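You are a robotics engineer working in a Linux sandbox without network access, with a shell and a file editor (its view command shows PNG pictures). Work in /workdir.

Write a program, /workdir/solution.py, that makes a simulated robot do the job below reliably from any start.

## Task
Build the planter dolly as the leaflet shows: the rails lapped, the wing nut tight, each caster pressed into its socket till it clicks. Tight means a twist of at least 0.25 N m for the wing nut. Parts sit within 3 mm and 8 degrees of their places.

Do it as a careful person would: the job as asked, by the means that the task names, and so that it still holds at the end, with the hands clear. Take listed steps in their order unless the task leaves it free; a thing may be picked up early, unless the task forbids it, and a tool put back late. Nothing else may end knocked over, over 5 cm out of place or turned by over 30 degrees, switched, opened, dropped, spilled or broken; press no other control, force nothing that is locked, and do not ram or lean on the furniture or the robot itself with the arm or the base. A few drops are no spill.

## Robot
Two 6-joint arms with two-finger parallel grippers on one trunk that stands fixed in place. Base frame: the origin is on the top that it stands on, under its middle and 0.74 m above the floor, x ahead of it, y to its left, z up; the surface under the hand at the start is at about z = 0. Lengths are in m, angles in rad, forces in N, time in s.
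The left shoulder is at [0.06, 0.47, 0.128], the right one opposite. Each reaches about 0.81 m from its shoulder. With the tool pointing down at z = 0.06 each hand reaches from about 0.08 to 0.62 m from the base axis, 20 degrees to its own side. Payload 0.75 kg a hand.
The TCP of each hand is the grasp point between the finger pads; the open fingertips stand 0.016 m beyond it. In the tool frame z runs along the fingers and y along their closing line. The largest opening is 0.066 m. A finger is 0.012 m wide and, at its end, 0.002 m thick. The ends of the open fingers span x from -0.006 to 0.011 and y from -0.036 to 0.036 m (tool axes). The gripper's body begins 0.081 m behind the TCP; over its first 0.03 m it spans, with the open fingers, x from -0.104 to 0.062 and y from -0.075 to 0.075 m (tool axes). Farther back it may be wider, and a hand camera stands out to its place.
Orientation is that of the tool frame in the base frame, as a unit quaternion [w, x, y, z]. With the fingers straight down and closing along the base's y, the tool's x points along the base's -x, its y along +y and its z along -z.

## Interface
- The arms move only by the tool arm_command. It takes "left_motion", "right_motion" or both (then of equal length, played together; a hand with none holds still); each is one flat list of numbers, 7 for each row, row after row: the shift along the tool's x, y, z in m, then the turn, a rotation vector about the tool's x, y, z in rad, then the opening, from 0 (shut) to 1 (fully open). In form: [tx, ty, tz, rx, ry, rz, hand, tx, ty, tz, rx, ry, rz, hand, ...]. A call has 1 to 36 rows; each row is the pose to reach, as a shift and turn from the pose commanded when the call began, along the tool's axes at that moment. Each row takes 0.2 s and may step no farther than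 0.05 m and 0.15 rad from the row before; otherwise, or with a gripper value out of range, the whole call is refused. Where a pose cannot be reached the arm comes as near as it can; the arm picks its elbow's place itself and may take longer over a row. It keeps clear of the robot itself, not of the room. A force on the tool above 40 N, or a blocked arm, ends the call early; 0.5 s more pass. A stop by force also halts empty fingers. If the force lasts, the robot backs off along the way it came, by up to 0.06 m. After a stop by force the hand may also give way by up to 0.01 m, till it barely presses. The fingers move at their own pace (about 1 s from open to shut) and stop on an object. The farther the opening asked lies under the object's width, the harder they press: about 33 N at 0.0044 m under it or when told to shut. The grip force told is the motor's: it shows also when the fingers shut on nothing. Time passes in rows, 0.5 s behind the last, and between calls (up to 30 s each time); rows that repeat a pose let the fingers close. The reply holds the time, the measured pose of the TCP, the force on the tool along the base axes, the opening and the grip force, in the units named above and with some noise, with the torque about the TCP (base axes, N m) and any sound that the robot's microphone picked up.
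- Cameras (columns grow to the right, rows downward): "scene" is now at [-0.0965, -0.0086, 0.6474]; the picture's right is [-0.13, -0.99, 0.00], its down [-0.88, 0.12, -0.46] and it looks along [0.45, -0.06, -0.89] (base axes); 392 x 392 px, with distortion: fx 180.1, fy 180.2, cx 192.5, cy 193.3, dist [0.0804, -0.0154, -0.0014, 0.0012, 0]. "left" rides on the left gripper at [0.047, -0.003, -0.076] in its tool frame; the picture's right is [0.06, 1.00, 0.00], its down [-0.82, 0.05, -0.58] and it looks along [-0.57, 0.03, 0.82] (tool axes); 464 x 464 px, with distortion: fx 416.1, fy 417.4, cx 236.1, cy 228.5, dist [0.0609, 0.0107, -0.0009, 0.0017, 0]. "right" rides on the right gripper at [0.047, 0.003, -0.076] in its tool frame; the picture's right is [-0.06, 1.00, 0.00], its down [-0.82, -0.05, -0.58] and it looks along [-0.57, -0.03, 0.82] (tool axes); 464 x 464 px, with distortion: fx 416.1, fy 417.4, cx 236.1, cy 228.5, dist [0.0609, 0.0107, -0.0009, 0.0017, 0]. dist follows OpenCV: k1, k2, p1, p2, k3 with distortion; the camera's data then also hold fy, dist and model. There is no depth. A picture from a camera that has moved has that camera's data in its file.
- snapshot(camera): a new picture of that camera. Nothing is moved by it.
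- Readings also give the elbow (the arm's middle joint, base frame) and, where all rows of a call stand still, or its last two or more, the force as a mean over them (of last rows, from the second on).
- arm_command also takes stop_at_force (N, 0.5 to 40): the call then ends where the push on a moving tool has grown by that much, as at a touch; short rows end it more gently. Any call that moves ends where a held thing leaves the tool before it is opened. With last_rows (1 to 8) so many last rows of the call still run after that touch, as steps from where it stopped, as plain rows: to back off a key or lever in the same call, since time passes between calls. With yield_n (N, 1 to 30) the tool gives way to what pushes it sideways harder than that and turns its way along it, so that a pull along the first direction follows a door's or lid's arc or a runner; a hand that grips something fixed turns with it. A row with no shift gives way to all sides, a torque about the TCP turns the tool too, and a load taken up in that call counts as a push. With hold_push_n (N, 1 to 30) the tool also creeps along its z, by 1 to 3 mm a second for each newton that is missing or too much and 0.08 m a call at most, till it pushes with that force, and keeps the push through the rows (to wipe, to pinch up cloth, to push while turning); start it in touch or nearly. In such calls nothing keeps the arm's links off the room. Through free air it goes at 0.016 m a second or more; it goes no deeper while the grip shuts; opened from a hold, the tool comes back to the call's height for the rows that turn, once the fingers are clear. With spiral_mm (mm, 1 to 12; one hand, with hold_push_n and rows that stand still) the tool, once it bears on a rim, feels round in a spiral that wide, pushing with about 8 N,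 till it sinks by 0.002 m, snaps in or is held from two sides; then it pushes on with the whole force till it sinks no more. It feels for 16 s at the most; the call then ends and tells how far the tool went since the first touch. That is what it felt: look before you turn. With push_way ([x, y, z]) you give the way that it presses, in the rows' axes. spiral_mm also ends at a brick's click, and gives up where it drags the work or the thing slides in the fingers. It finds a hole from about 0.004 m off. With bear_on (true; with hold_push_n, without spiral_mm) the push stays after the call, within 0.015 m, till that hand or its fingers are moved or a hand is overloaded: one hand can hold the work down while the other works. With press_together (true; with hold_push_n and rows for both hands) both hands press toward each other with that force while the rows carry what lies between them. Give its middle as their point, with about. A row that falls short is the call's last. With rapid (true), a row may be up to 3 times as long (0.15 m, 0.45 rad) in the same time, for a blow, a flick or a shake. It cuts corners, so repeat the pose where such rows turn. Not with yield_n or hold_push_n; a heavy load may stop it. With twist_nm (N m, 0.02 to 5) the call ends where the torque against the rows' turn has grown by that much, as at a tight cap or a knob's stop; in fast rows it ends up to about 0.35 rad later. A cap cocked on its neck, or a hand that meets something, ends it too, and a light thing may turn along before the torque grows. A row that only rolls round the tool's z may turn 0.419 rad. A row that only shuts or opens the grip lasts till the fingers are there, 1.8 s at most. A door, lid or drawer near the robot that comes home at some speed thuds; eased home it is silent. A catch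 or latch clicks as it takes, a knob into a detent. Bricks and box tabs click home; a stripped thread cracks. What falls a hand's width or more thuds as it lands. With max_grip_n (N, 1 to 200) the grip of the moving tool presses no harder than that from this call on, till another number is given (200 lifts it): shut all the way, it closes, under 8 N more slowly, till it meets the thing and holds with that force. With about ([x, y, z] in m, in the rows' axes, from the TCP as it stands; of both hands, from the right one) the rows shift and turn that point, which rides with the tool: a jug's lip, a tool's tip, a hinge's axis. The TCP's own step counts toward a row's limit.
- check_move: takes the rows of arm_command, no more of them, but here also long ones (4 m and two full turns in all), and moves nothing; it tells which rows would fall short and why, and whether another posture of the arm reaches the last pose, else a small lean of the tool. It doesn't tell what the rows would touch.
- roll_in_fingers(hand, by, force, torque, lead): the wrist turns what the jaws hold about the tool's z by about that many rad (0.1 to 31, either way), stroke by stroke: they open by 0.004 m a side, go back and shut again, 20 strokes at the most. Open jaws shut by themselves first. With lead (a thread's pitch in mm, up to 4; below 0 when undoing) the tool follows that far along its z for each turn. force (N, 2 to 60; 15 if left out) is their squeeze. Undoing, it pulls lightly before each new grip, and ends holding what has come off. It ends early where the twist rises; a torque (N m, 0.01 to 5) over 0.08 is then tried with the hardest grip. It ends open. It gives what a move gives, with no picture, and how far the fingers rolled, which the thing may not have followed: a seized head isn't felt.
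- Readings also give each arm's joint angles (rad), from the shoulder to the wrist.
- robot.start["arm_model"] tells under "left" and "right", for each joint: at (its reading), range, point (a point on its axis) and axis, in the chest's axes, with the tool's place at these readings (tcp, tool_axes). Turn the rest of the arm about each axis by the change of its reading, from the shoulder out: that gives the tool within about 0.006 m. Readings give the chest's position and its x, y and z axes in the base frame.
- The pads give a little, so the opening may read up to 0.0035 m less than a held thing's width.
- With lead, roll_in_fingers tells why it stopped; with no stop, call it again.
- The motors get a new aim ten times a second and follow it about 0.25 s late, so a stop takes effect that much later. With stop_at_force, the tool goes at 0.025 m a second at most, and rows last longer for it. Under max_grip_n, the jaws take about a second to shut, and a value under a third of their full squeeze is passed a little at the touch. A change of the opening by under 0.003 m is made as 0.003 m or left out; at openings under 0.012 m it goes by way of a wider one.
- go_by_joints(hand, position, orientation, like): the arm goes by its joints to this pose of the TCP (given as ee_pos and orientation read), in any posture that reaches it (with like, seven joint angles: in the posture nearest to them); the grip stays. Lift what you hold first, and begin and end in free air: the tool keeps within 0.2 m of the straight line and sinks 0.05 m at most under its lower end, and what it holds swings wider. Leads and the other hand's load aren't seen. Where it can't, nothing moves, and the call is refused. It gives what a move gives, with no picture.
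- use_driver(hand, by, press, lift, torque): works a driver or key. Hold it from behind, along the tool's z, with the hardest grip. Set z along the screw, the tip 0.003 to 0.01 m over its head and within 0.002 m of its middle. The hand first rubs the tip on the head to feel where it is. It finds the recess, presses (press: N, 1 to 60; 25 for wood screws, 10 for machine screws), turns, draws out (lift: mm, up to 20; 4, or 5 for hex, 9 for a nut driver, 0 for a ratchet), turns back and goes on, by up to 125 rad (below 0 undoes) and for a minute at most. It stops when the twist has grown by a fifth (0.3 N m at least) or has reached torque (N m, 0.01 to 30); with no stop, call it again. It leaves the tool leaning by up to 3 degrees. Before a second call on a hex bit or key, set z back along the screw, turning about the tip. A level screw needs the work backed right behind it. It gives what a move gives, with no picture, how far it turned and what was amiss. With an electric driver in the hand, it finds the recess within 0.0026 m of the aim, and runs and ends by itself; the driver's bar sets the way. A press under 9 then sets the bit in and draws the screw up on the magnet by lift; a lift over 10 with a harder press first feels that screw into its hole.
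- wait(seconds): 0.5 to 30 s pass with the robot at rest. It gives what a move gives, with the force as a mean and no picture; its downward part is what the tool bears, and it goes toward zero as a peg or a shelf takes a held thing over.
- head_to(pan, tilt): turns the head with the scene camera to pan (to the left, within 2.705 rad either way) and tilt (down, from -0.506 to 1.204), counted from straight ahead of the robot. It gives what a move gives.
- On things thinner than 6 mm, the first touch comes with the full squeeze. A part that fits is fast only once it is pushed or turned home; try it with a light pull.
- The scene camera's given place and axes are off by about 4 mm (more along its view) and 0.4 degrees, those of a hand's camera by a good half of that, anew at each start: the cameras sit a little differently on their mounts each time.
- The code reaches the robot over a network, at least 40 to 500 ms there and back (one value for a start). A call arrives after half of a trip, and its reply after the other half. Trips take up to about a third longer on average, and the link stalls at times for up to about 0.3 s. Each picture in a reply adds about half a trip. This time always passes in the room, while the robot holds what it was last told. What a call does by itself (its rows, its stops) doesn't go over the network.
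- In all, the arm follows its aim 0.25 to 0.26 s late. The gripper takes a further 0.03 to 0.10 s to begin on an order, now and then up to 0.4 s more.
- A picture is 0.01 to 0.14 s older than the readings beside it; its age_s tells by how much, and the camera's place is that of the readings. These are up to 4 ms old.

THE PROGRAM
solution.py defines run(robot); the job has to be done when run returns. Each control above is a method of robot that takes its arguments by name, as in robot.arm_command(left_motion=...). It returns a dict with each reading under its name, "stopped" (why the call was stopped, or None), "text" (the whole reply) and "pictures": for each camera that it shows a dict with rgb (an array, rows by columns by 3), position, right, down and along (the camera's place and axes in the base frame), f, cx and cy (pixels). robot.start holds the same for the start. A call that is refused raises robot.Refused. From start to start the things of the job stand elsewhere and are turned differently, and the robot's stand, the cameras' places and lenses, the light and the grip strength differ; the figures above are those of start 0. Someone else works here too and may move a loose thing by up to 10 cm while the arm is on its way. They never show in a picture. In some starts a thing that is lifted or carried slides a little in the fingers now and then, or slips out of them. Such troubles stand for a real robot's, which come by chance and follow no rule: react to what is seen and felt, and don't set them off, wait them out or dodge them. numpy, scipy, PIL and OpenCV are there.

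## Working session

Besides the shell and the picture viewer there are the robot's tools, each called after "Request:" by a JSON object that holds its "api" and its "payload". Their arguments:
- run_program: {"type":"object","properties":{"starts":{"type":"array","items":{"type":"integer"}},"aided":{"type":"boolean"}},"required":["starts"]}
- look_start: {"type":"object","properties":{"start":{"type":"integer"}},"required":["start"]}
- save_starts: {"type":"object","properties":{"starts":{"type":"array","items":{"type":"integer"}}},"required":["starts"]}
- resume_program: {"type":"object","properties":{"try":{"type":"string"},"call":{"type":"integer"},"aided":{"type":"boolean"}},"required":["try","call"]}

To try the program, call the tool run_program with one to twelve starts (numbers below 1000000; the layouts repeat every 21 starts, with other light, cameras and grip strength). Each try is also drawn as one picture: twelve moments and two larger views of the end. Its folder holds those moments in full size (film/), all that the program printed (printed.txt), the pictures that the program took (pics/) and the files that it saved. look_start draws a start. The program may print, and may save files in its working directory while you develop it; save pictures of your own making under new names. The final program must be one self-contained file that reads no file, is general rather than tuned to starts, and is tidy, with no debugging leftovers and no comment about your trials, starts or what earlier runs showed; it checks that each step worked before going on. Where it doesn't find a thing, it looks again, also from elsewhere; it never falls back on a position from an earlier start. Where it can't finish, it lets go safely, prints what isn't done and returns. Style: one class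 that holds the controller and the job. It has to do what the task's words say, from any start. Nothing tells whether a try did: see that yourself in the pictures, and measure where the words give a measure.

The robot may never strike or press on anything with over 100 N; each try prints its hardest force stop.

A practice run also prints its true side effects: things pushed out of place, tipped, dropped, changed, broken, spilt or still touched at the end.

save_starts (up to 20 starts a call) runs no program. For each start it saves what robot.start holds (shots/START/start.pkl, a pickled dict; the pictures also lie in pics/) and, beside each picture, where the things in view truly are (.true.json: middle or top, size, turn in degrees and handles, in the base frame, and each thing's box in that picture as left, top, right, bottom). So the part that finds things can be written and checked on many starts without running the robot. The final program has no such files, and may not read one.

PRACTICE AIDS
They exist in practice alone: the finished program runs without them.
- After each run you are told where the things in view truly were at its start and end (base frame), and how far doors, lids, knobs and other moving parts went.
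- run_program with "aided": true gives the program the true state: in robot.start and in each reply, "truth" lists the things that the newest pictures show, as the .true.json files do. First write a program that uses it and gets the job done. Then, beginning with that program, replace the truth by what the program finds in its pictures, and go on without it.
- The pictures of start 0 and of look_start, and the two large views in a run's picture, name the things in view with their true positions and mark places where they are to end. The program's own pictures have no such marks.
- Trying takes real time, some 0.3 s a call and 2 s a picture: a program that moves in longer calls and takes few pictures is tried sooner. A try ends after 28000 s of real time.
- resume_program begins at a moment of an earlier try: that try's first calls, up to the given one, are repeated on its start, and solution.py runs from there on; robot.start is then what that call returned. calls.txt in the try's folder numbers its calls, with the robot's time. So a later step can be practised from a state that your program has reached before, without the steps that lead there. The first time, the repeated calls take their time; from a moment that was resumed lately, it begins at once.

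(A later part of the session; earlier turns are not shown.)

```bash
cd /workdir; cat src/60_look.py src/70_plan.py
```

```text
    # ------------------------------------------------------------ looking

    def look(self, hand):
        """A picture from this hand's camera, with the fingers and both arms masked out."""
        arm = self.arms[hand]
        view = undistorted(self.robot.snapshot(camera=hand)['pictures'][hand])
        view.hand, view.mount = hand, arm.mount
        view.q = nearby_joints(hand, arm.q, view.pose @ inverse(arm.mount))
        view.pose = camera_pose(view, arm.correction)
        view.tool = self.tool(hand, view.q)
        into = inverse(view.pose)
        fingers = silhouette(view, [finger_solid(side, arm.width) for side in (-1, 1)], into @ view.tool)
        covered = cv2.dilate(fingers, disc(4 if arm.correction.any() else 12))
        for other, state in self.arms.items():
            shoulder, _, elbow, wrist = arm_chain(other, state.q)[1][:4]
            links = [*np.linspace(shoulder, elbow, 8), *np.linspace(elbow, wrist, 8)[:3 if other == hand else 8]]
            for point in links:
                if apply(into, point)[2] > 0.08:
                    covered |= silhouette(view, [BALL], into @ frame(place=point))
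            if other != hand and apply(into, self.tool(other)[:3, 3])[2] > 0.05:
                parts = GRIPPER_BODY + [finger_solid(side, state.width) for side in (-1, 1)]
                covered |= silhouette(view, parts, into @ self.tool(other))
        view.free &= covered == 0
        classify(view)
        return view

    def viewpoints(self, hand, target, distances, leans, aim=(0, -0.08, 1)):
        """Joint angles from which the hand's camera looks at the target, at these slants and from all round."""
        arm = self.arms[hand]
        mount = arm.mount @ from_twist(arm.correction[6:12])
        sight = mount[:3, :3] @ unit(np.array(aim, float))
        found = []
        for distance, lean, yaw in itertools.product(distances, leans, np.arange(24) * 15 * DEG):
            turn = rz(yaw) @ ry(math.atan2(-sight[0], sight[2]) - lean) @ TOOL_DOWN
            q = self.joints(hand, frame(turn, target - turn @ (sight * distance + mount[:3, 3])), 0.08)
            if q is not None:
                found.append(q)
        return found

    def free_poses(self, hand, candidates, margin=20 * MM):
        """Those of these joint angles at which the gripper has plenty of room."""
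        wide, points = widened(self.terrain(), margin), self.moving_points(hand)
        return (q for q in candidates if headroom(wide, apply(self.tool(hand, q), points)) > margin)

    def scan(self, slant=0):
        """Pictures of the whole table, with the wrists turned a different way for each."""
        views = []
        for hand in HANDS:
            spots = [(0.5, 0.52), (0.4, 0.66), (0.3, 0.54), (0.19, 0.62), (0.14, 0.3), (0.3, 0.32), (0.48, 0.33),
                     (0.48, 0.09), (0.3, 0.1), (0.15, 0.1), (0.32, -0.06)]
            for k, (x, y) in enumerate(spots):
                wish = np.array([0.4, -0.4, 0])[(k + slant) % 3], np.array([0, 1.5, 2.6, -1.5])[(k + slant) % 4]
                options = self.viewpoints(hand, np.array([x, y * SIDE[hand], 0]), (0.4, 0.35), (0, 12 * DEG, 24 * DEG))
                options.sort(key=lambda q: 2 * abs(q[3] - wish[0]) + abs(q[5] - wish[1] * SIDE[hand]))
                q = next(self.free_poses(hand, options), None)
                if q is not None:
                    self.travel(hand, q)
                    views.append(self.look(hand))
        return views

    def calibrate(self, views):
        """Finds each arm's joint offsets and camera mount, and puts the views where they truly were."""
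        corrections = {hand: arm.correction for hand, arm in self.arms.items()}
        for reach, likeness, scales in ((0.09, 0.6, (30, 20, 12, 8, 5, 3, 2)), (0.006, 0.6, (2, 1.5, 1.5))):
            for view in views:
                view.specks = find_specks(view)
            matches = matching_specks(views, reach, likeness)
            if not matches:
                return False
            corrections, misses = adjusted(views, matches, corrections, np.array(scales) * MM)
            for view in views:
                view.pose = camera_pose(view, corrections[view.hand])
        for hand, arm in self.arms.items():
            arm.correction, arm.base = corrections[hand], base_error(hand, corrections[hand])
        return (misses < 2 * MM).sum() > 300

    def survey(self):
        """Finds every thing on the table; the first time, it also calibrates the arms."""
        views = []
        for slant in range(3):
            views += self.scan(slant)
            if self.site is None:
                if not self.calibrate(views):
                    continue
                self.area = table_area(views)
            found = self.find_dolly(views)
            if not found and any(item.done for item in self.things):
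                continue
            for of_kind in KINDS:
                missing = of_kind.count - sum(item.kind is of_kind for item in found)
                found += discover(of_kind, missing, views, found + self.robot_parts, self.area) if missing else []
            if len(found) == sum(of_kind.count for of_kind in KINDS):
                self.things = found
                return
        raise RuntimeError('not every part could be found')

    def find_dolly(self, views):
        """The lapped rails and the parts that are on them, wherever these views show them."""
        parts = [item for item in self.things if item.built]
        frames = discover(FRAME, 1, views, self.robot_parts, self.area) if len(parts) > 1 else []
        if not frames:
            return []
        before = self.first(BOLT_RAIL).pose
        now = min(spun(frames[0].pose, 4), key=lambda pose: apart(pose, before)[1])
        self.slide(parts, before, now)
        return self.inspected(parts, views)

    def inspected(self, parts, views):
        """Refines the rails' poses by these views, and returns those of the dolly's parts that are in place."""
        in_place = []
        for item in parts:
            others = [other for other in parts if other is not item]
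            if item.kind in RAILS:
                item.pose = fit(item.kind.shape, item.pose, facing(views, item)[:4], frame(place=middle_of(item)),
                                CLOSE_SPREAD, others).pose
            elif not item.done:
                seen = thing(item.kind, item.pose)
                merit = examined(seen, views, others, [unexplained(view, others).clip(0) for view in views])
                if merit < 0.25 or np.linalg.norm(middle_of(seen) - middle_of(item)) > 10 * MM:
                    continue
            in_place.append(item)
        return in_place

    def views_of(self, target, distance, lean):
        """Two pictures of a place, from different sides."""
        hand = min(HANDS, key=lambda hand: np.linalg.norm(target - SHOULDER[hand]))
        options, views = self.viewpoints(hand, target, (distance,), (lean,)), []
        for _ in range(2):
            options.sort(key=lambda q: strain(q) + 0.3 * np.abs(q - self.arms[hand].q).max())
            q = next(self.free_poses(hand, options), None)
            if q is not None:
                self.travel(hand, q)
                views.append(self.look(hand))
                options = [other for other in options if apart(forward(hand, other), forward(hand, q))[1] > 70 * DEG]
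        return views

    def visible_share(self, hand, q, points, besides):
        """How many of these points the hand's camera would see at these joint angles."""
        arm, tool = self.arms[hand], self.tool(hand, q)
        camera = tool @ arm.mount
        places = apply(inverse(camera), points)
        seen = (np.abs(places[:, :2]) < 0.48 * places[:, 2:]).all(1)
        blockers = [([finger_solid(side, arm.width - 3 * MM) for side in (-1, 1)], tool)]
        blockers += [(item.kind.shape.solids, tool @ arm.grip if item is arm.held else item.pose)
                     for item in self.things if item is not besides]
        for solids, pose in blockers:
            seen &= ~hidden(solids, apply(inverse(pose), camera[:3, 3]), apply(inverse(pose), points))
        return seen.mean()

    def located(self, item, view, spread, centre=None, offsets=(0,)):
        """A thing's pose as a close view shows it; None if it is not about where it is believed to be."""
        others = [other for other in neighbours(item, self.things, 0.15)
                  if not (item.kind is FRAME and other.kind in RAILS)]
        axes = frame(place=middle_of(item) if centre is None else centre)
        shifts = [np.array([offset.real, offset.imag, 0]) * MM for offset in offsets]
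        found = max((fit(item.kind.shape, shifted(item.pose, shift), [view], shifted(axes, shift), spread, others,
                         (16, 12, 8, 6, 4, 3, 3)) for shift in shifts), key=lambda found: found.score + found.weakest)
        share = colour_match(thing(item.kind, found.pose), [view], [unexplained(view, others).clip(0)])[0]
        self.note('sighted', item, view, found, share)
        return found.pose if found.score > 0.26 and found.weakest > 0.15 and share > 0.45 else None

    def confirm(self, item, view, centre=None):
        """Checks that a thing is still in its place and refines its pose; the dolly moves as one."""
        spread = CLOSE_SPREAD[:5] + (1e-4,) if item.kind is SOCKET and item.built else CLOSE_SPREAD
        pose = self.located(item, view, spread, centre, (0, 6, -6, 6j, -6j))
        if pose is None:
            raise RuntimeError(f'the {item.kind.name} is not where it was')
        pivot = frame(place=middle_of(item) if centre is None else centre)
        moving = [other for other in self.things if other.built] if item.built else [item]
        self.slide(moving, pivot, pose @ inverse(item.pose) @ pivot)

    @staticmethod
    def slide(things, before, now):
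        """Moves things over the table as a frame on them has moved."""
        turn = rz(heading(now @ inverse(before)))
        motion = frame(turn, now[:3, 3] * [1, 1, 0]) @ frame(place=-before[:3, 3] * [1, 1, 0])
        for item in things:
            item.pose = motion @ item.pose

    def check_grip(self, hand, view):
        """Measures how the held part sits in the fingers."""
        arm = self.arms[hand]
        axes = view.tool @ frame(place=arm.grasp.spot)
        spread = (0.004, 0.001, 0.004, 0.02, 0.12, 0.02)
        found = fit(arm.held.kind.shape, view.tool @ arm.grip, [view], axes, spread, (), (20, 14, 10, 7, 5, 4, 3, 3))
        self.note('held', arm.held, view, found, to_twist(inverse(axes) @ found.pose @ inverse(view.tool @ arm.grip) @ axes))
        if found.score > 0.25:
            arm.grip = inverse(view.tool) @ found.pose
        arm.held.pose = view.tool @ arm.grip

    def note(self, *a):
        pass

    # ------------------------------------------------------------ planning

    def rooms(self, without=(), added=()):
        """Height maps widened by ever smaller margins, each with what it costs to need no more than that."""
        heights = np.maximum(self.terrain(without), height_map(added))
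        return [(widened(heights, margin * MM), cost) for margin, cost in ((12, 0), (7, 0.6), (3.5, 2.5))]

    def stance(self, hand, pose, grasp, rooms, backing):
        """Cost and joint angles for taking up this tool pose with open jaws, coming from backing; None if it cannot."""
        if pose[2, 2] > -0.55:
            return None
        q, before = (self.joints(hand, shifted(pose, share * backing), 0.02) for share in (0, 1))
        if q is None or before is None or np.abs(q - before).max() > 1:
            return None
        points = apply(pose, gripper_points(min(grasp.width + 2 * JAW_GAP, 66 * MM)))
        for heights, cost in rooms:
            if all(headroom(heights, points + share * backing) > 1.4 * MM for share in (0, 0.3, 0.6, 1)):
                return cost + max(strain(q), strain(before)) + 4 * (1 + pose[2, 2]), q
        return None

    def stances(self, poses, grasps, rooms, picking, hands=HANDS):
        """The ways to hold a part in one of these poses, cheapest first."""
        found = []
        for grasp, pose in itertools.product(grasps, poses):
            tool = pose @ grasp.pose
            for hand in hands if tool[2, 2] < -0.55 and abs(tool[2, 1]) < 0.45 else ():
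                way = self.stance(hand, tool, grasp, rooms, -tool[:3, 2] * BACK_OFF if picking else UP * HOVER)
                if way:
                    found.append(Record(hand=hand, grasp=grasp, pose=pose, q=way[1],
                                        cost=way[0] + grasp.cost / 2 + self.mishaps[hand, id(grasp)]))
        return sorted(found, key=lambda way: way.cost)

    @staticmethod
    def paired(picks, places):
        """The cheapest pick and place that use the same hand and grasp; None if there are none."""
        pairs = [(pick, place) for pick in picks for place in places
                 if pick.hand == place.hand and pick.grasp is place.grasp]
        return min(pairs, key=lambda p: p[0].cost + p[1].cost + 0.15 * np.abs(p[0].q - p[1].q).max(), default=None)

    def free_spots(self, item, towards):
        """Places on the table where a part may be put down for a while, best first."""
        taken = self.terrain([item]) > 0
        if self.site is not None:
            taken |= height_map(self.rails()) > 0
        room = cv2.distanceTransform(np.uint8(~taken), cv2.DIST_L2, 5) * MAP_CELL
        spots = np.mgrid[0.1:0.52:0.03, self.area[0, 1] + 0.1:self.area[1, 1] - 0.1:0.03].reshape(2, -1).T
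        spare = room[cell_of(spots)] - min(item.kind.shape.radius, 0.05)
        reach = np.min([np.linalg.norm(spots - SHOULDER[hand][:2], axis=1) for hand in HANDS], axis=0)
        cost = (np.linalg.norm(spots - middle_of(item)[:2], axis=1) + np.linalg.norm(spots - towards[:2], axis=1)
                + 12 * np.maximum(0.06 - spare, 0) + 3 * np.maximum(np.abs(reach - 0.4) - 0.1, 0))
        return [spots[k] for k in np.argsort(cost) if spare[k] > 0.02], widened(np.uint8(taken), 0.018)

    def layovers(self, item, towards):
        """Groups of resting poses for a part, one group for each free spot."""
        spots, taken = self.free_spots(item, towards)
        for spot in spots:
            poses = []
            for way in item.kind.rests[:2]:
                middle = apply(way.pose, item.kind.shape.middle) * [1, 1, 0]
                poses += [turn @ shifted(way.pose, -middle) for turn in spun(frame(place=(*spot, 0)), 12)]
            yield [pose for pose in poses if not taken[cell_of(apply(pose, item.kind.shape.skin))].any()]

    def plan(self, item, goals, grasps=None, aside=False):
        """A pick and a place that bring a part to one of the goals, else to where it can better be taken from.

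        Returns the pick, the place, and whether that place is a goal.
        """
        rooms, usual = self.rooms([item]), GRASPS[item.kind.name]
        picks = self.stances(same_looking(item), usual if grasps is None else usual + grasps, rooms, True)
        places = self.stances(goals, grasps or usual, rooms, False)
        direct = None if aside else self.paired(picks, places)
        if not picks or not (places or aside):
            raise RuntimeError(f'there is no room to {"place" if picks else "take"} the {item.kind.name}')
        best = (direct[0].cost + direct[1].cost, *direct, True) if direct else (math.inf,)
        first, second = ({(way.hand, id(way.grasp)): way for way in ways[::-1]} for ways in (picks, places))
        fallback, finds = None, 0
        least = picks[0].cost + min((way.cost for way in places), default=0) + LAYOVER_COST
        for poses in itertools.islice(self.layovers(item, goals[0][:3, 3]), 60):
            if best[0] < least + 3 or finds > 5 or (fallback and not places):
                break
            for pose in poses:
                ways = (way for pick in first.values()
                        for way in self.stances([pose], [pick.grasp], rooms, False, [pick.hand]))
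                there = self.paired(first.values(), list(ways))
                if there is None:
                    continue
                fallback = fallback or there
                again = spun(pose, 12 if abs(pose[2, 2]) > 0.9 else 4) if item.kind is SOCKET else [pose]
                onward = self.paired([way for place in second.values() for way in
                                      self.stances(again, [place.grasp], rooms, True, [place.hand])], second.values())
                if onward:
                    cost = sum(way.cost for way in there + onward) + LAYOVER_COST
                    best = min(best, (cost, *there, False), key=lambda option: option[0])
            finds += best[0] < math.inf
        if best[0] < math.inf:
            return best[1:]
        if fallback is None:
            raise RuntimeError(f'the {item.kind.name} cannot be brought any nearer')
        return *fallback, False

    def sites(self):
        """Poses for the bolt rail at which the whole dolly has room and is in reach, best first."""
        rail = self.first(BOLT_RAIL)
        grid = np.mgrid[0.14:0.44:0.01, -0.36:0.37:0.01, 0:math.pi:5 * DEG].reshape(3, -1).T
        grid = np.r_[[[*rail.pose[:2, 3], heading(rail.pose)]], grid]
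        along = np.linspace(-0.135, 0.135, 13)[:, None]
        way = np.c_[np.cos(grid[:, 2]), np.sin(grid[:, 2])][:, None]
        bolt, cross = (grid[:, None, :2] + along * axis for axis in (way, way[..., ::-1] * [-1, 1]))

        def gap(things, points):
            room = cv2.distanceTransform(np.uint8(height_map(things) == 0), cv2.DIST_L2, 5) * MAP_CELL
            return room[cell_of(points)].min(1) - 26 * MM

        both = np.concatenate([bolt, cross], axis=1)
        fixed = gap([item for item in self.things if item.kind.name not in GRASPS] + self.robot_parts, both)
        reach = np.min([np.linalg.norm(both[:, [0, 6, 12, 13, 25]] - SHOULDER[hand][:2], axis=2) for hand in HANDS], 0)
        cost = 40 * np.maximum(0.035 - fixed, 0) + 25 * np.maximum(reach - 0.52, 0).sum(1) + 0.8
        cost += 2.0 * (gap([self.first(CROSS_RAIL)], bolt) < SITE_MARGIN)
        for item in self.things:
            if item.kind.name in GRASPS:
                spans = [np.maximum(np.linalg.norm(grid[:, :2] - SHOULDER[hand][:2], axis=1),
                                    np.linalg.norm((middle_of(item) - SHOULDER[hand])[:2]) - 0.05) for hand in HANDS]
                cost += np.interp(np.minimum(*spans), [0.56, 0.64], [0, 0.7])
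            if item.kind in (SOCKET, NUT, CASTER):
                cost += np.interp(gap([item], both), [SITE_MARGIN, SITE_MARGIN + MM, 0.08], [0.7, 0.25, 0])
        cost[0] -= 0.8
        usable = (fixed > 0.012) & (reach.max(1) < 0.575) & (reach[:, 1] < 0.56) & (reach.min(1) > 0.2)
        usable &= (both[..., 1] > self.area[0, 1] + 0.04).all(1) & (both[..., 1] < self.area[1, 1] - 0.04).all(1)
        return [frame(rz(grid[k, 2]), (*grid[k, :2], 0)) for k in np.argsort(cost) if usable[k]][:400]

    def first(self, of_kind):
        return next((item for item in self.things if item.kind is of_kind), None)
```

```bash
cd /workdir; cat src/80_hands.py src/85_nut.py src/90_job.py
```

```text
    # ------------------------------------------------------------ picking and placing

    def reachable(self, hand, pose):
        q = self.joints(hand, pose, -0.03)
        if q is None:
            raise RuntimeError(f'the {hand} arm does not reach that far')
        return q

    def pick(self, item, way):
        """Takes a part the planned way, having seen that it is still there."""
        hand, grasp, arm = way.hand, way.grasp, self.arms[way.hand]
        label = inverse(item.pose) @ way.pose

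        def aim(back):
            return item.pose @ label @ grasp.pose @ frame(place=(0, 0, -back))

        self.mishaps[hand, id(grasp)] += 1
        arm.opening = opening_for(grasp.width + 2 * JAW_GAP)
        self.travel(hand, self.reachable(hand, aim(BACK_OFF)))
        self.confirm(item, self.look(hand))
        self.glide(hand, aim(16 * MM))
        self.settle(hand, grasp.spot, apply(aim(16 * MM), grasp.spot), 2 * MM, 2)
        self.glide(hand, aim(3 * MM))
        item.pose = item.pose @ label
        self.shut_on(hand, item, grasp, 0.9 * MM)
        self.mishaps[hand, id(grasp)] -= 1

    def shut_on(self, hand, item, grasp, tolerance):
        """Centres the open jaws on a part and shuts them."""
        arm = self.arms[hand]
        if self.settle(hand, grasp.spot, apply(item.pose @ grasp.pose, grasp.spot), tolerance) > 5 * MM:
            raise RuntimeError(f'the fingers do not get round the {item.kind.name}')
        self.set_jaws(hand, 0)
        self.note('shut', hand, to_twist(inverse(item.pose @ grasp.pose) @ self.tool(hand)), arm.width * 1000)
        if abs(arm.width - grasp.width) > GRIP_TOLERANCE:
            raise RuntimeError(f'the fingers missed the {item.kind.name}')
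        arm.held, arm.grasp, arm.grip = item, grasp, inverse(self.tool(hand)) @ item.pose
        arm.grip[1, 3] -= apply(arm.grip @ grasp.pose, grasp.spot)[1]

    def hover(self, hand, goal, lift):
        """The tool pose that holds the part this high over its goal."""
        return shifted(goal @ inverse(self.arms[hand].grip), UP * lift)

    def let_go(self, hand, height=HOVER):
        """Opens the jaws and draws the hand straight up."""
        arm = self.arms[hand]
        arm.held = None
        self.set_jaws(hand, arm.width + 2 * JAW_GAP)
        self.lift(hand, height)

    def lift(self, hand, height):
        points = self.moving_points(hand)
        path = self.raised(hand, self.arms[hand].q, apply(self.tool(hand), points)[:, 2].min() + height, points)
        if path and len(path) > 1:
            self.follow(hand, path[1:])

    def put_down(self, hand, goal):
        """Sets the held part down on a level top."""
        arm, item = self.arms[hand], self.arms[hand].held
        self.travel(hand, self.reachable(hand, self.hover(hand, goal, HOVER)))
        self.check_grip(hand, self.look(hand))
        self.glide(hand, self.hover(hand, goal, 10 * MM))
        self.glide(hand, self.hover(hand, goal, 3 * MM))
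        self.settle(hand, arm.grip[:3, 3], goal[:3, 3], 1.0 * MM, 2)
        self.note('down', hand, to_twist(inverse(goal) @ self.tool(hand) @ arm.grip))
        item.pose = shifted(goal, (self.tool(hand) @ arm.grip - goal)[:3, 3] * [1, 1, 0])
        self.let_go(hand)

    def fetch(self, items, goals, grasps=None):
        """Gets one of these parts into a hand so that it can go to one of the goals; returns that hand and goal."""
        for _ in range(4):
            item, (pick, place, direct) = self.first_plan(items, goals, grasps)
            self.pick(item, pick)
            if direct:
                return place.hand, place.pose
            self.put_down(place.hand, place.pose)
            items = [item]
        raise RuntimeError(f'no good hold on the {item.kind.name} was found')

    def first_plan(self, items, goals, grasps):
        for item in items[:-1]:
            with suppress(RuntimeError):
                return item, self.plan(item, goals, grasps)
        return items[-1], self.plan(items[-1], goals, grasps)

    # ------------------------------------------------------------ fitting parts together

    def line_up(self, hand, base, seat, way_in):
        """Looks at the held part and at its seat on the base, from a pose that shows both."""
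        goal = base.pose @ seat
        over = self.hover(hand, goal, way_in.travel + HOVER)
        mouth = frame(place=apply(goal, way_in.tip) + UP * way_in.travel)
        ring = np.array([apply(turn, (11 * MM, 0, 2 * MM)) for turn in spun(mouth, 12)])
        ahead, left = unit(np.cross(over[:3, 1], UP)), over[:3, 1]
        options = [self.joints(hand, shifted(over, x * ahead + y * left + z * UP)) for x in np.arange(-3, 4) * 0.02
                   for y in (0, -0.04, 0.04, -0.06, 0.06) for z in (0, 0.03)]
        options = self.free_poses(hand, [q for q in options if q is not None], 8 * MM)
        self.travel(hand, min(options, default=self.reachable(hand, over), key=lambda q: 3 * apart(
            self.tool(hand, q), over)[0] - self.visible_share(hand, q, ring, base)))
        view = self.look(hand)
        self.check_grip(hand, view)
        self.confirm(base, view, mouth[:3, 3])

    def descend(self, hand, point, start, distance):
        """Lowers a point of the tool from over start, till that far below it or till a light touch stops it.

        Returns how far below start it is.
        """
        def depth():
            return (start - apply(self.tool(hand), point))[2]

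        shortfall = 0
        while depth() < distance - 0.5 * MM and shortfall < 4 * MM:
            before, step = depth(), min(3.5 * MM, distance + MM - depth())
            if before < 2 * MM:
                self.nudge(hand, point, start - UP * (before + step), stride=2 * MM)
            else:
                self.glide(hand, shifted(self.tool(hand), -UP * step), stride=2 * MM)
            gained = depth() - before
            shortfall = shortfall + step - gained if gained < 0.6 * step else 0
            self.note('feed', (apply(self.tool(hand), point) - start) * 1000, np.array(self.reply[f'{hand}_contact_force']))
        reached = depth()
        self.ease(hand, shortfall + MM)
        return reached

    def feed(self, hand, goal, way_in):
        """Lowers the held part into its seat as far as it slides with a light touch; returns how far it is in."""
        tip = apply(self.arms[hand].grip, way_in.tip)
        mouth = apply(goal, way_in.tip) + UP * way_in.travel
        for gap in (25 * MM, 9 * MM):
            self.glide(hand, self.hover(hand, goal, way_in.travel + gap))
        self.note('settle', self.nudge(hand, tip, mouth + UP * 6 * MM) * 1000)
        self.settle(hand, tip, mouth + UP * 3.5 * MM, 0.6 * MM, 5)
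        return self.descend(hand, tip, mouth, way_in.travel)

    def insert(self, hand, base, goal):
        """Enters the held part into its seat, trying round about if it lands on the rim."""
        item, seat = self.arms[hand].held, inverse(base.pose) @ goal
        way_in = ENTRIES[item.kind.name]
        for offset in [0, 0, 1.3, -1.3, 1.3j, -1.3j]:
            self.line_up(hand, base, seat, way_in)
            aside = rz(heading(self.tool(hand))) @ [offset.real * MM, offset.imag * MM, 0]
            depth = self.feed(hand, shifted(base.pose @ seat, aside), way_in)
            self.note('insert', item.kind.name, offset, depth * 1000)
            if depth > way_in.safe:
                item.built, item.pose = True, base.pose @ seat
                return depth
        raise RuntimeError(f'the {item.kind.name} does not go in')

    def press(self, item, forces):
        """Presses a part down with the fingertips, harder and harder till it clicks.

        Returns whether it clicked, and how far it then stands above its seat.
        """
        ways = self.stances([shifted(item.pose, UP * 16 * MM)], PRESSES[item.kind.name], self.rooms([item]), True)
        if not ways:
            raise RuntimeError(f'there is no room to press the {item.kind.name}')
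        hand, grasp = ways[0].hand, ways[0].grasp
        aim = item.pose @ grasp.pose
        top = apply(aim, grasp.spot)
        self.arms[hand].opening = opening_for(grasp.width)
        self.travel(hand, self.reachable(hand, shifted(aim, UP * HOVER)))
        self.glide(hand, shifted(aim, UP * 20 * MM))
        self.settle(hand, grasp.spot, top + UP * 15 * MM, 1.2 * MM, 3)
        self.descend(hand, grasp.spot, top, 0)
        for force in forces:
            self.bear(hand, force)
            clicked, height = 'click' in self.reply['text'], (apply(self.tool(hand), grasp.spot) - top)[2]
            self.note('press', force, (apply(self.tool(hand), grasp.spot) - top) * 1000, np.array(self.reply[f'{hand}_contact_force']), clicked, self.reply['stopped'])
            if clicked:
                break
        self.lift(hand, HOVER)
        return clicked, height

    # ------------------------------------------------------------ the wing nut

    def regrip_nut(self, hand, nut, home):
        """Opens the jaws, turns the wrist back, sees where nut and dolly are now, and takes the nut again."""
        arm = self.arms[hand]
        nut.pose = frame(rz(heading(self.tool(hand) @ arm.grip)), nut.pose[:3, 3])
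        arm.held = None
        self.relax(hand)
        self.set_jaws(hand, NUT_SWING)
        starts = [(self.joints(hand, nut.pose @ grasp.pose, -0.03), grasp) for grasp in NUT_TURNING]
        starts = [(q, grasp) for q, grasp in starts if q is not None]
        if not starts:
            raise RuntimeError(f'the {hand} arm does not reach the wing nut')
        q, grasp = min(starts, key=lambda start: start[0][5])
        self.follow(hand, [q])
        view = self.look(hand)
        rails = thing(FRAME, self.first(BOLT_RAIL).pose)
        rails.built = True
        self.confirm(rails, view, nut.pose[:3, 3])
        seen = self.located(nut, view, (0.0003, 0.0003, 0.002, 0.001, 0.001, 0.2))
        if seen is not None:
            nut.pose = frame(rz(heading(seen)), (*nut.pose[:2, 3], max((seen[2, 3] + nut.pose[2, 3]) / 2, RAIL_TOP)))
        homeward = np.clip((home - nut.pose[:3, 3]) * [0.2, 0.2, 0], -0.7 * MM, 0.7 * MM)
        self.shut_on(hand, thing(NUT, shifted(nut.pose, homeward)), grasp, 1.3 * MM)

    def stroke(self, hand, nut, readings):
        """Turns the nut as far as the wrist goes, in short steps near the rail; True once the twist shows it tight.

        The hand bears down meanwhile, so that the dolly does not turn along. The readings so far tell the
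        wrist's own friction.
        """
        arm, twists = self.arms[hand], [0.0]
        while arm.q[5] < STROKE_END - 0.05 and self.tool(hand)[2, 3] - FINGERTIP > RAIL_TOP + 1.5 * MM:
            begun, biting = arm.q[5], twists[-1] > 0.13
            free_run = (nut.pose[2, 3] - RAIL_TOP - 1.3 * MM) / NUT_PITCH * 2 * math.pi
            self.bear(hand, 13 if biting else 7, min(0.07 if biting else max(free_run, 0.2), STROKE_END - begun))
            nut.pose[2, 3] = max(nut.pose[2, 3] - NUT_PITCH * (arm.q[5] - begun) / (2 * math.pi), RAIL_TOP)
            readings.append(self.reply[f'{hand}_moment'][2])
            twists.append(readings[-1] - np.clip(np.median(readings), 0.05, 0.25))
            self.note('stroke', arm.q[5], self.tool(hand)[:3, 3] * 1000, nut.pose[2, 3] * 1000, twists[-1], arm.width * 1000)
            if min(twists[-2:]) > NUT_TWIST or min(twists[-5:]) > 0.75 * NUT_TWIST:
                return True
        return False

    def tighten(self, nut):
        """Runs the nut down the bolt by half turns, and tightens it."""
        hand = next((hand for hand, arm in self.arms.items() if arm.held), None)
        if hand is None:
            ways = self.stances([nut.pose], NUT_TURNING, self.rooms([nut]), True)
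            if not ways:
                raise RuntimeError('there is no room to turn the wing nut')
            hand = ways[0].hand
            self.pick(nut, ways[0])
        home, readings = nut.pose[:3, 3].copy(), [0.08] * 9
        for _ in range(24):
            if self.stroke(hand, nut, readings):
                break
            self.regrip_nut(hand, nut, home)
        else:
            raise RuntimeError('the wing nut does not get tight')
        nut.pose = frame(rz(heading(self.tool(hand) @ self.arms[hand].grip)), nut.pose[:3, 3])
        self.relax(hand)
        self.let_go(hand)
        if nut.pose[2, 3] > RAIL_TOP + 2.5 * MM:
            raise RuntimeError('the wing nut is stuck above the rail')

    # ------------------------------------------------------------ the job

    def rails(self):
        """Both rails, where they are or are to be on the dolly."""
        bolt, cross = (self.first(of_kind) for of_kind in RAILS)
        bolt = bolt if bolt.built else thing(BOLT_RAIL, self.site)
        return [bolt, cross if cross.built else thing(CROSS_RAIL, bolt.pose @ LAPPED)]

    def seats(self, of_kind):
        """The free places for parts of a kind, each with the part that it lies on."""
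        rails = self.rails()
        if of_kind is CROSS_RAIL:
            return [(rails[0], pose) for pose in spun(rails[1].pose, 2)]
        if of_kind is NUT:
            return [(rails[0], pose) for pose in spun(shifted(rails[0].pose, UP * RAIL_TOP), 12)]
        places = [(rail, rail.pose @ frame(place=(x, 0, RAIL_TOP - SOCKET_NECK)))
                  for rail in rails for x in (-HOLE_SPAN, HOLE_SPAN)]
        if of_kind is CASTER:
            sockets = self.parts(SOCKET, True) or [thing(SOCKET, pose) for _, pose in places]
            places = [(socket, shifted(socket.pose, UP * SOCKET_HEIGHT)) for socket in sockets]
        return [(base, turned) for base, pose in places for turned in spun(pose)
                if all(apart(item.pose, pose)[0] > 0.05 for item in self.parts(of_kind, True))]

    def parts(self, of_kind, built):
        """The parts of a kind that are on the dolly, or are not; the nearest to it first."""
        parts = [item for item in self.things if item.kind is of_kind and item.built == built]
        return sorted(parts, key=lambda item: np.linalg.norm(middle_of(item) - self.site[:3, 3]))

    def choose_site(self):
        rooms = self.rooms([item for item in self.things if item.kind.name in GRASPS])
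        for self.site in self.sites():
            wanted = [(spun(rail.pose, 2), GRASPS[rail.kind.name]) for rail in self.rails()]
            wanted += [([pose], NUT_TURNING) for _, pose in self.seats(NUT)[:6]]
            wanted += [([pose], PRESSES[CASTER.name]) for _, pose in self.seats(CASTER)[::24]]
            if all(self.stances(poses, grasps, rooms, False) for poses, grasps in wanted):
                return
        raise RuntimeError('there is no room for the dolly')

    def clear_site(self, rail):
        """Moves aside the loose parts that lie where this rail is to go, or that the dolly would shut in."""
        kept = widened(height_map([rail]), SITE_MARGIN - 4 * MM)
        dolly = self.rails() + [thing(CASTER, pose) for _, pose in self.seats(CASTER)[::6]]
        for item in self.things:
            if item.kind.name not in GRASPS or item.built or item.kind is rail.kind:
                continue
            in_the_way = kept[cell_of(apply(item.pose, item.kind.shape.skin))].any()
            if not in_the_way and item.kind not in RAILS:
                before, after = (self.stances(same_looking(item), GRASPS[item.kind.name], self.rooms([item], added), True)
                                 for added in ([], dolly if item.kind is CASTER else dolly[:2]))
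                in_the_way = before and (not after or after[0].cost > before[0].cost + 3)
            if in_the_way:
                goals = [pose for _, pose in self.seats(item.kind)]
                pick, place, _ = self.plan(item, goals, aside=True)
                self.pick(item, pick)
                self.put_down(place.hand, place.pose)

    def lay_bolt_rail(self):
        rail = self.first(BOLT_RAIL)
        self.choose_site()
        self.clear_site(self.rails()[0])
        if apart(rail.pose, self.site)[0] > 2 * MM or abs(wrap(heading(rail.pose) - heading(self.site), math.pi)) > DEG:
            self.put_down(*self.fetch([rail], spun(self.site, 2)))
        rail.built = True

    def stand_up_nut(self, nut):
        """Sets the nut upright on a rail, where the fingers can take it from above."""
        spots = [rail.pose @ frame(place=(x, 0, RAIL_TOP)) for rail in self.rails() for x in (-0.07, 0.07)]
        rooms = self.rooms([nut])
        goals = [pose for spot in spots for pose in spun(spot, 12) if self.stances([pose], NUT_TURNING, rooms, True)]
        if not goals:
            raise RuntimeError('there is no room to stand the wing nut up')
        self.put_down(*self.fetch([nut], goals))

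    def mount(self, of_kind):
        """Takes a loose part of this kind and enters it into a free seat."""
        items = self.parts(of_kind, False)
        if of_kind is CROSS_RAIL:
            self.clear_site(self.rails()[1])
        if of_kind is NUT and items[0].pose[2, 2] < 0.9:
            self.stand_up_nut(items[0])
        seats = [(base, inverse(base.pose) @ pose, pose) for base, pose in self.seats(of_kind)]
        hand, goal = self.fetch(items, [pose for *_, pose in seats], NUT_TURNING if of_kind is NUT else None)
        base, seat, _ = next(entry for entry in seats if entry[2] is goal)
        item = self.arms[hand].held
        depth = self.insert(hand, base, base.pose @ seat)
        if of_kind is NUT:
            item.pose[2, 3] = BOLT_TOP - depth
        else:
            self.let_go(hand)

    def fasten(self, item):
        """Makes a part that sits on the dolly fast, and checks that it is home."""
        if item.kind is NUT:
            self.tighten(item)
            self.inspected(self.rails(), self.views_of(item.pose[:3, 3], 0.33, 0))
        elif item.kind is CASTER:
            clicked, height = self.press(item, (10, 15, 20, 25, 28, 30))
            if not clicked and abs(height) > 1.5 * MM:
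                raise RuntimeError('a caster did not click into its socket')
        elif abs(self.press(item, (8, 8))[1]) > 2.5 * MM:
            raise RuntimeError(f'the {item.kind.name} is not down in its seat')
        item.done = True

    def advance(self):
        """Does the next step of the leaflet; False if there is none left."""
        if not self.first(BOLT_RAIL).built:
            self.lay_bolt_rail()
            return True
        for of_kind in (CROSS_RAIL, NUT, SOCKET, CASTER):
            for item in self.parts(of_kind, True):
                if not item.done:
                    self.fasten(item)
                    return True
            if self.parts(of_kind, False):
                self.mount(of_kind)
                return True
        return False

    def free_hands(self):
        """Puts down what a hand still holds, and lifts the hands clear."""
        for hand, arm in self.arms.items():
            if arm.held and not arm.held.built:
                rooms = self.rooms()
                layovers = itertools.islice(self.layovers(arm.held, self.site[:3, 3]), 80)
                ways = (way for poses in layovers for way in self.stances(poses, [arm.grasp], rooms, False, [hand]))
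                with suppress(RuntimeError, StopIteration):
                    self.put_down(hand, next(ways).pose)
            if self.tool(hand)[2, 3] < 0.15:
                self.let_go(hand, 0.1)

    def build(self):
        """The whole job. After a setback the table is surveyed anew, and the work goes on from what is there."""
        for _ in range(SETBACKS):
            try:
                self.survey()
                while self.advance():
                    pass
                break
            except (RuntimeError, self.robot.Refused) as trouble:
                print(f'Setback: {trouble}')
                self.free_hands()
        for hand in HANDS:
            self.park(hand)


def run(robot):
    DollyBuilder(robot).build()
```

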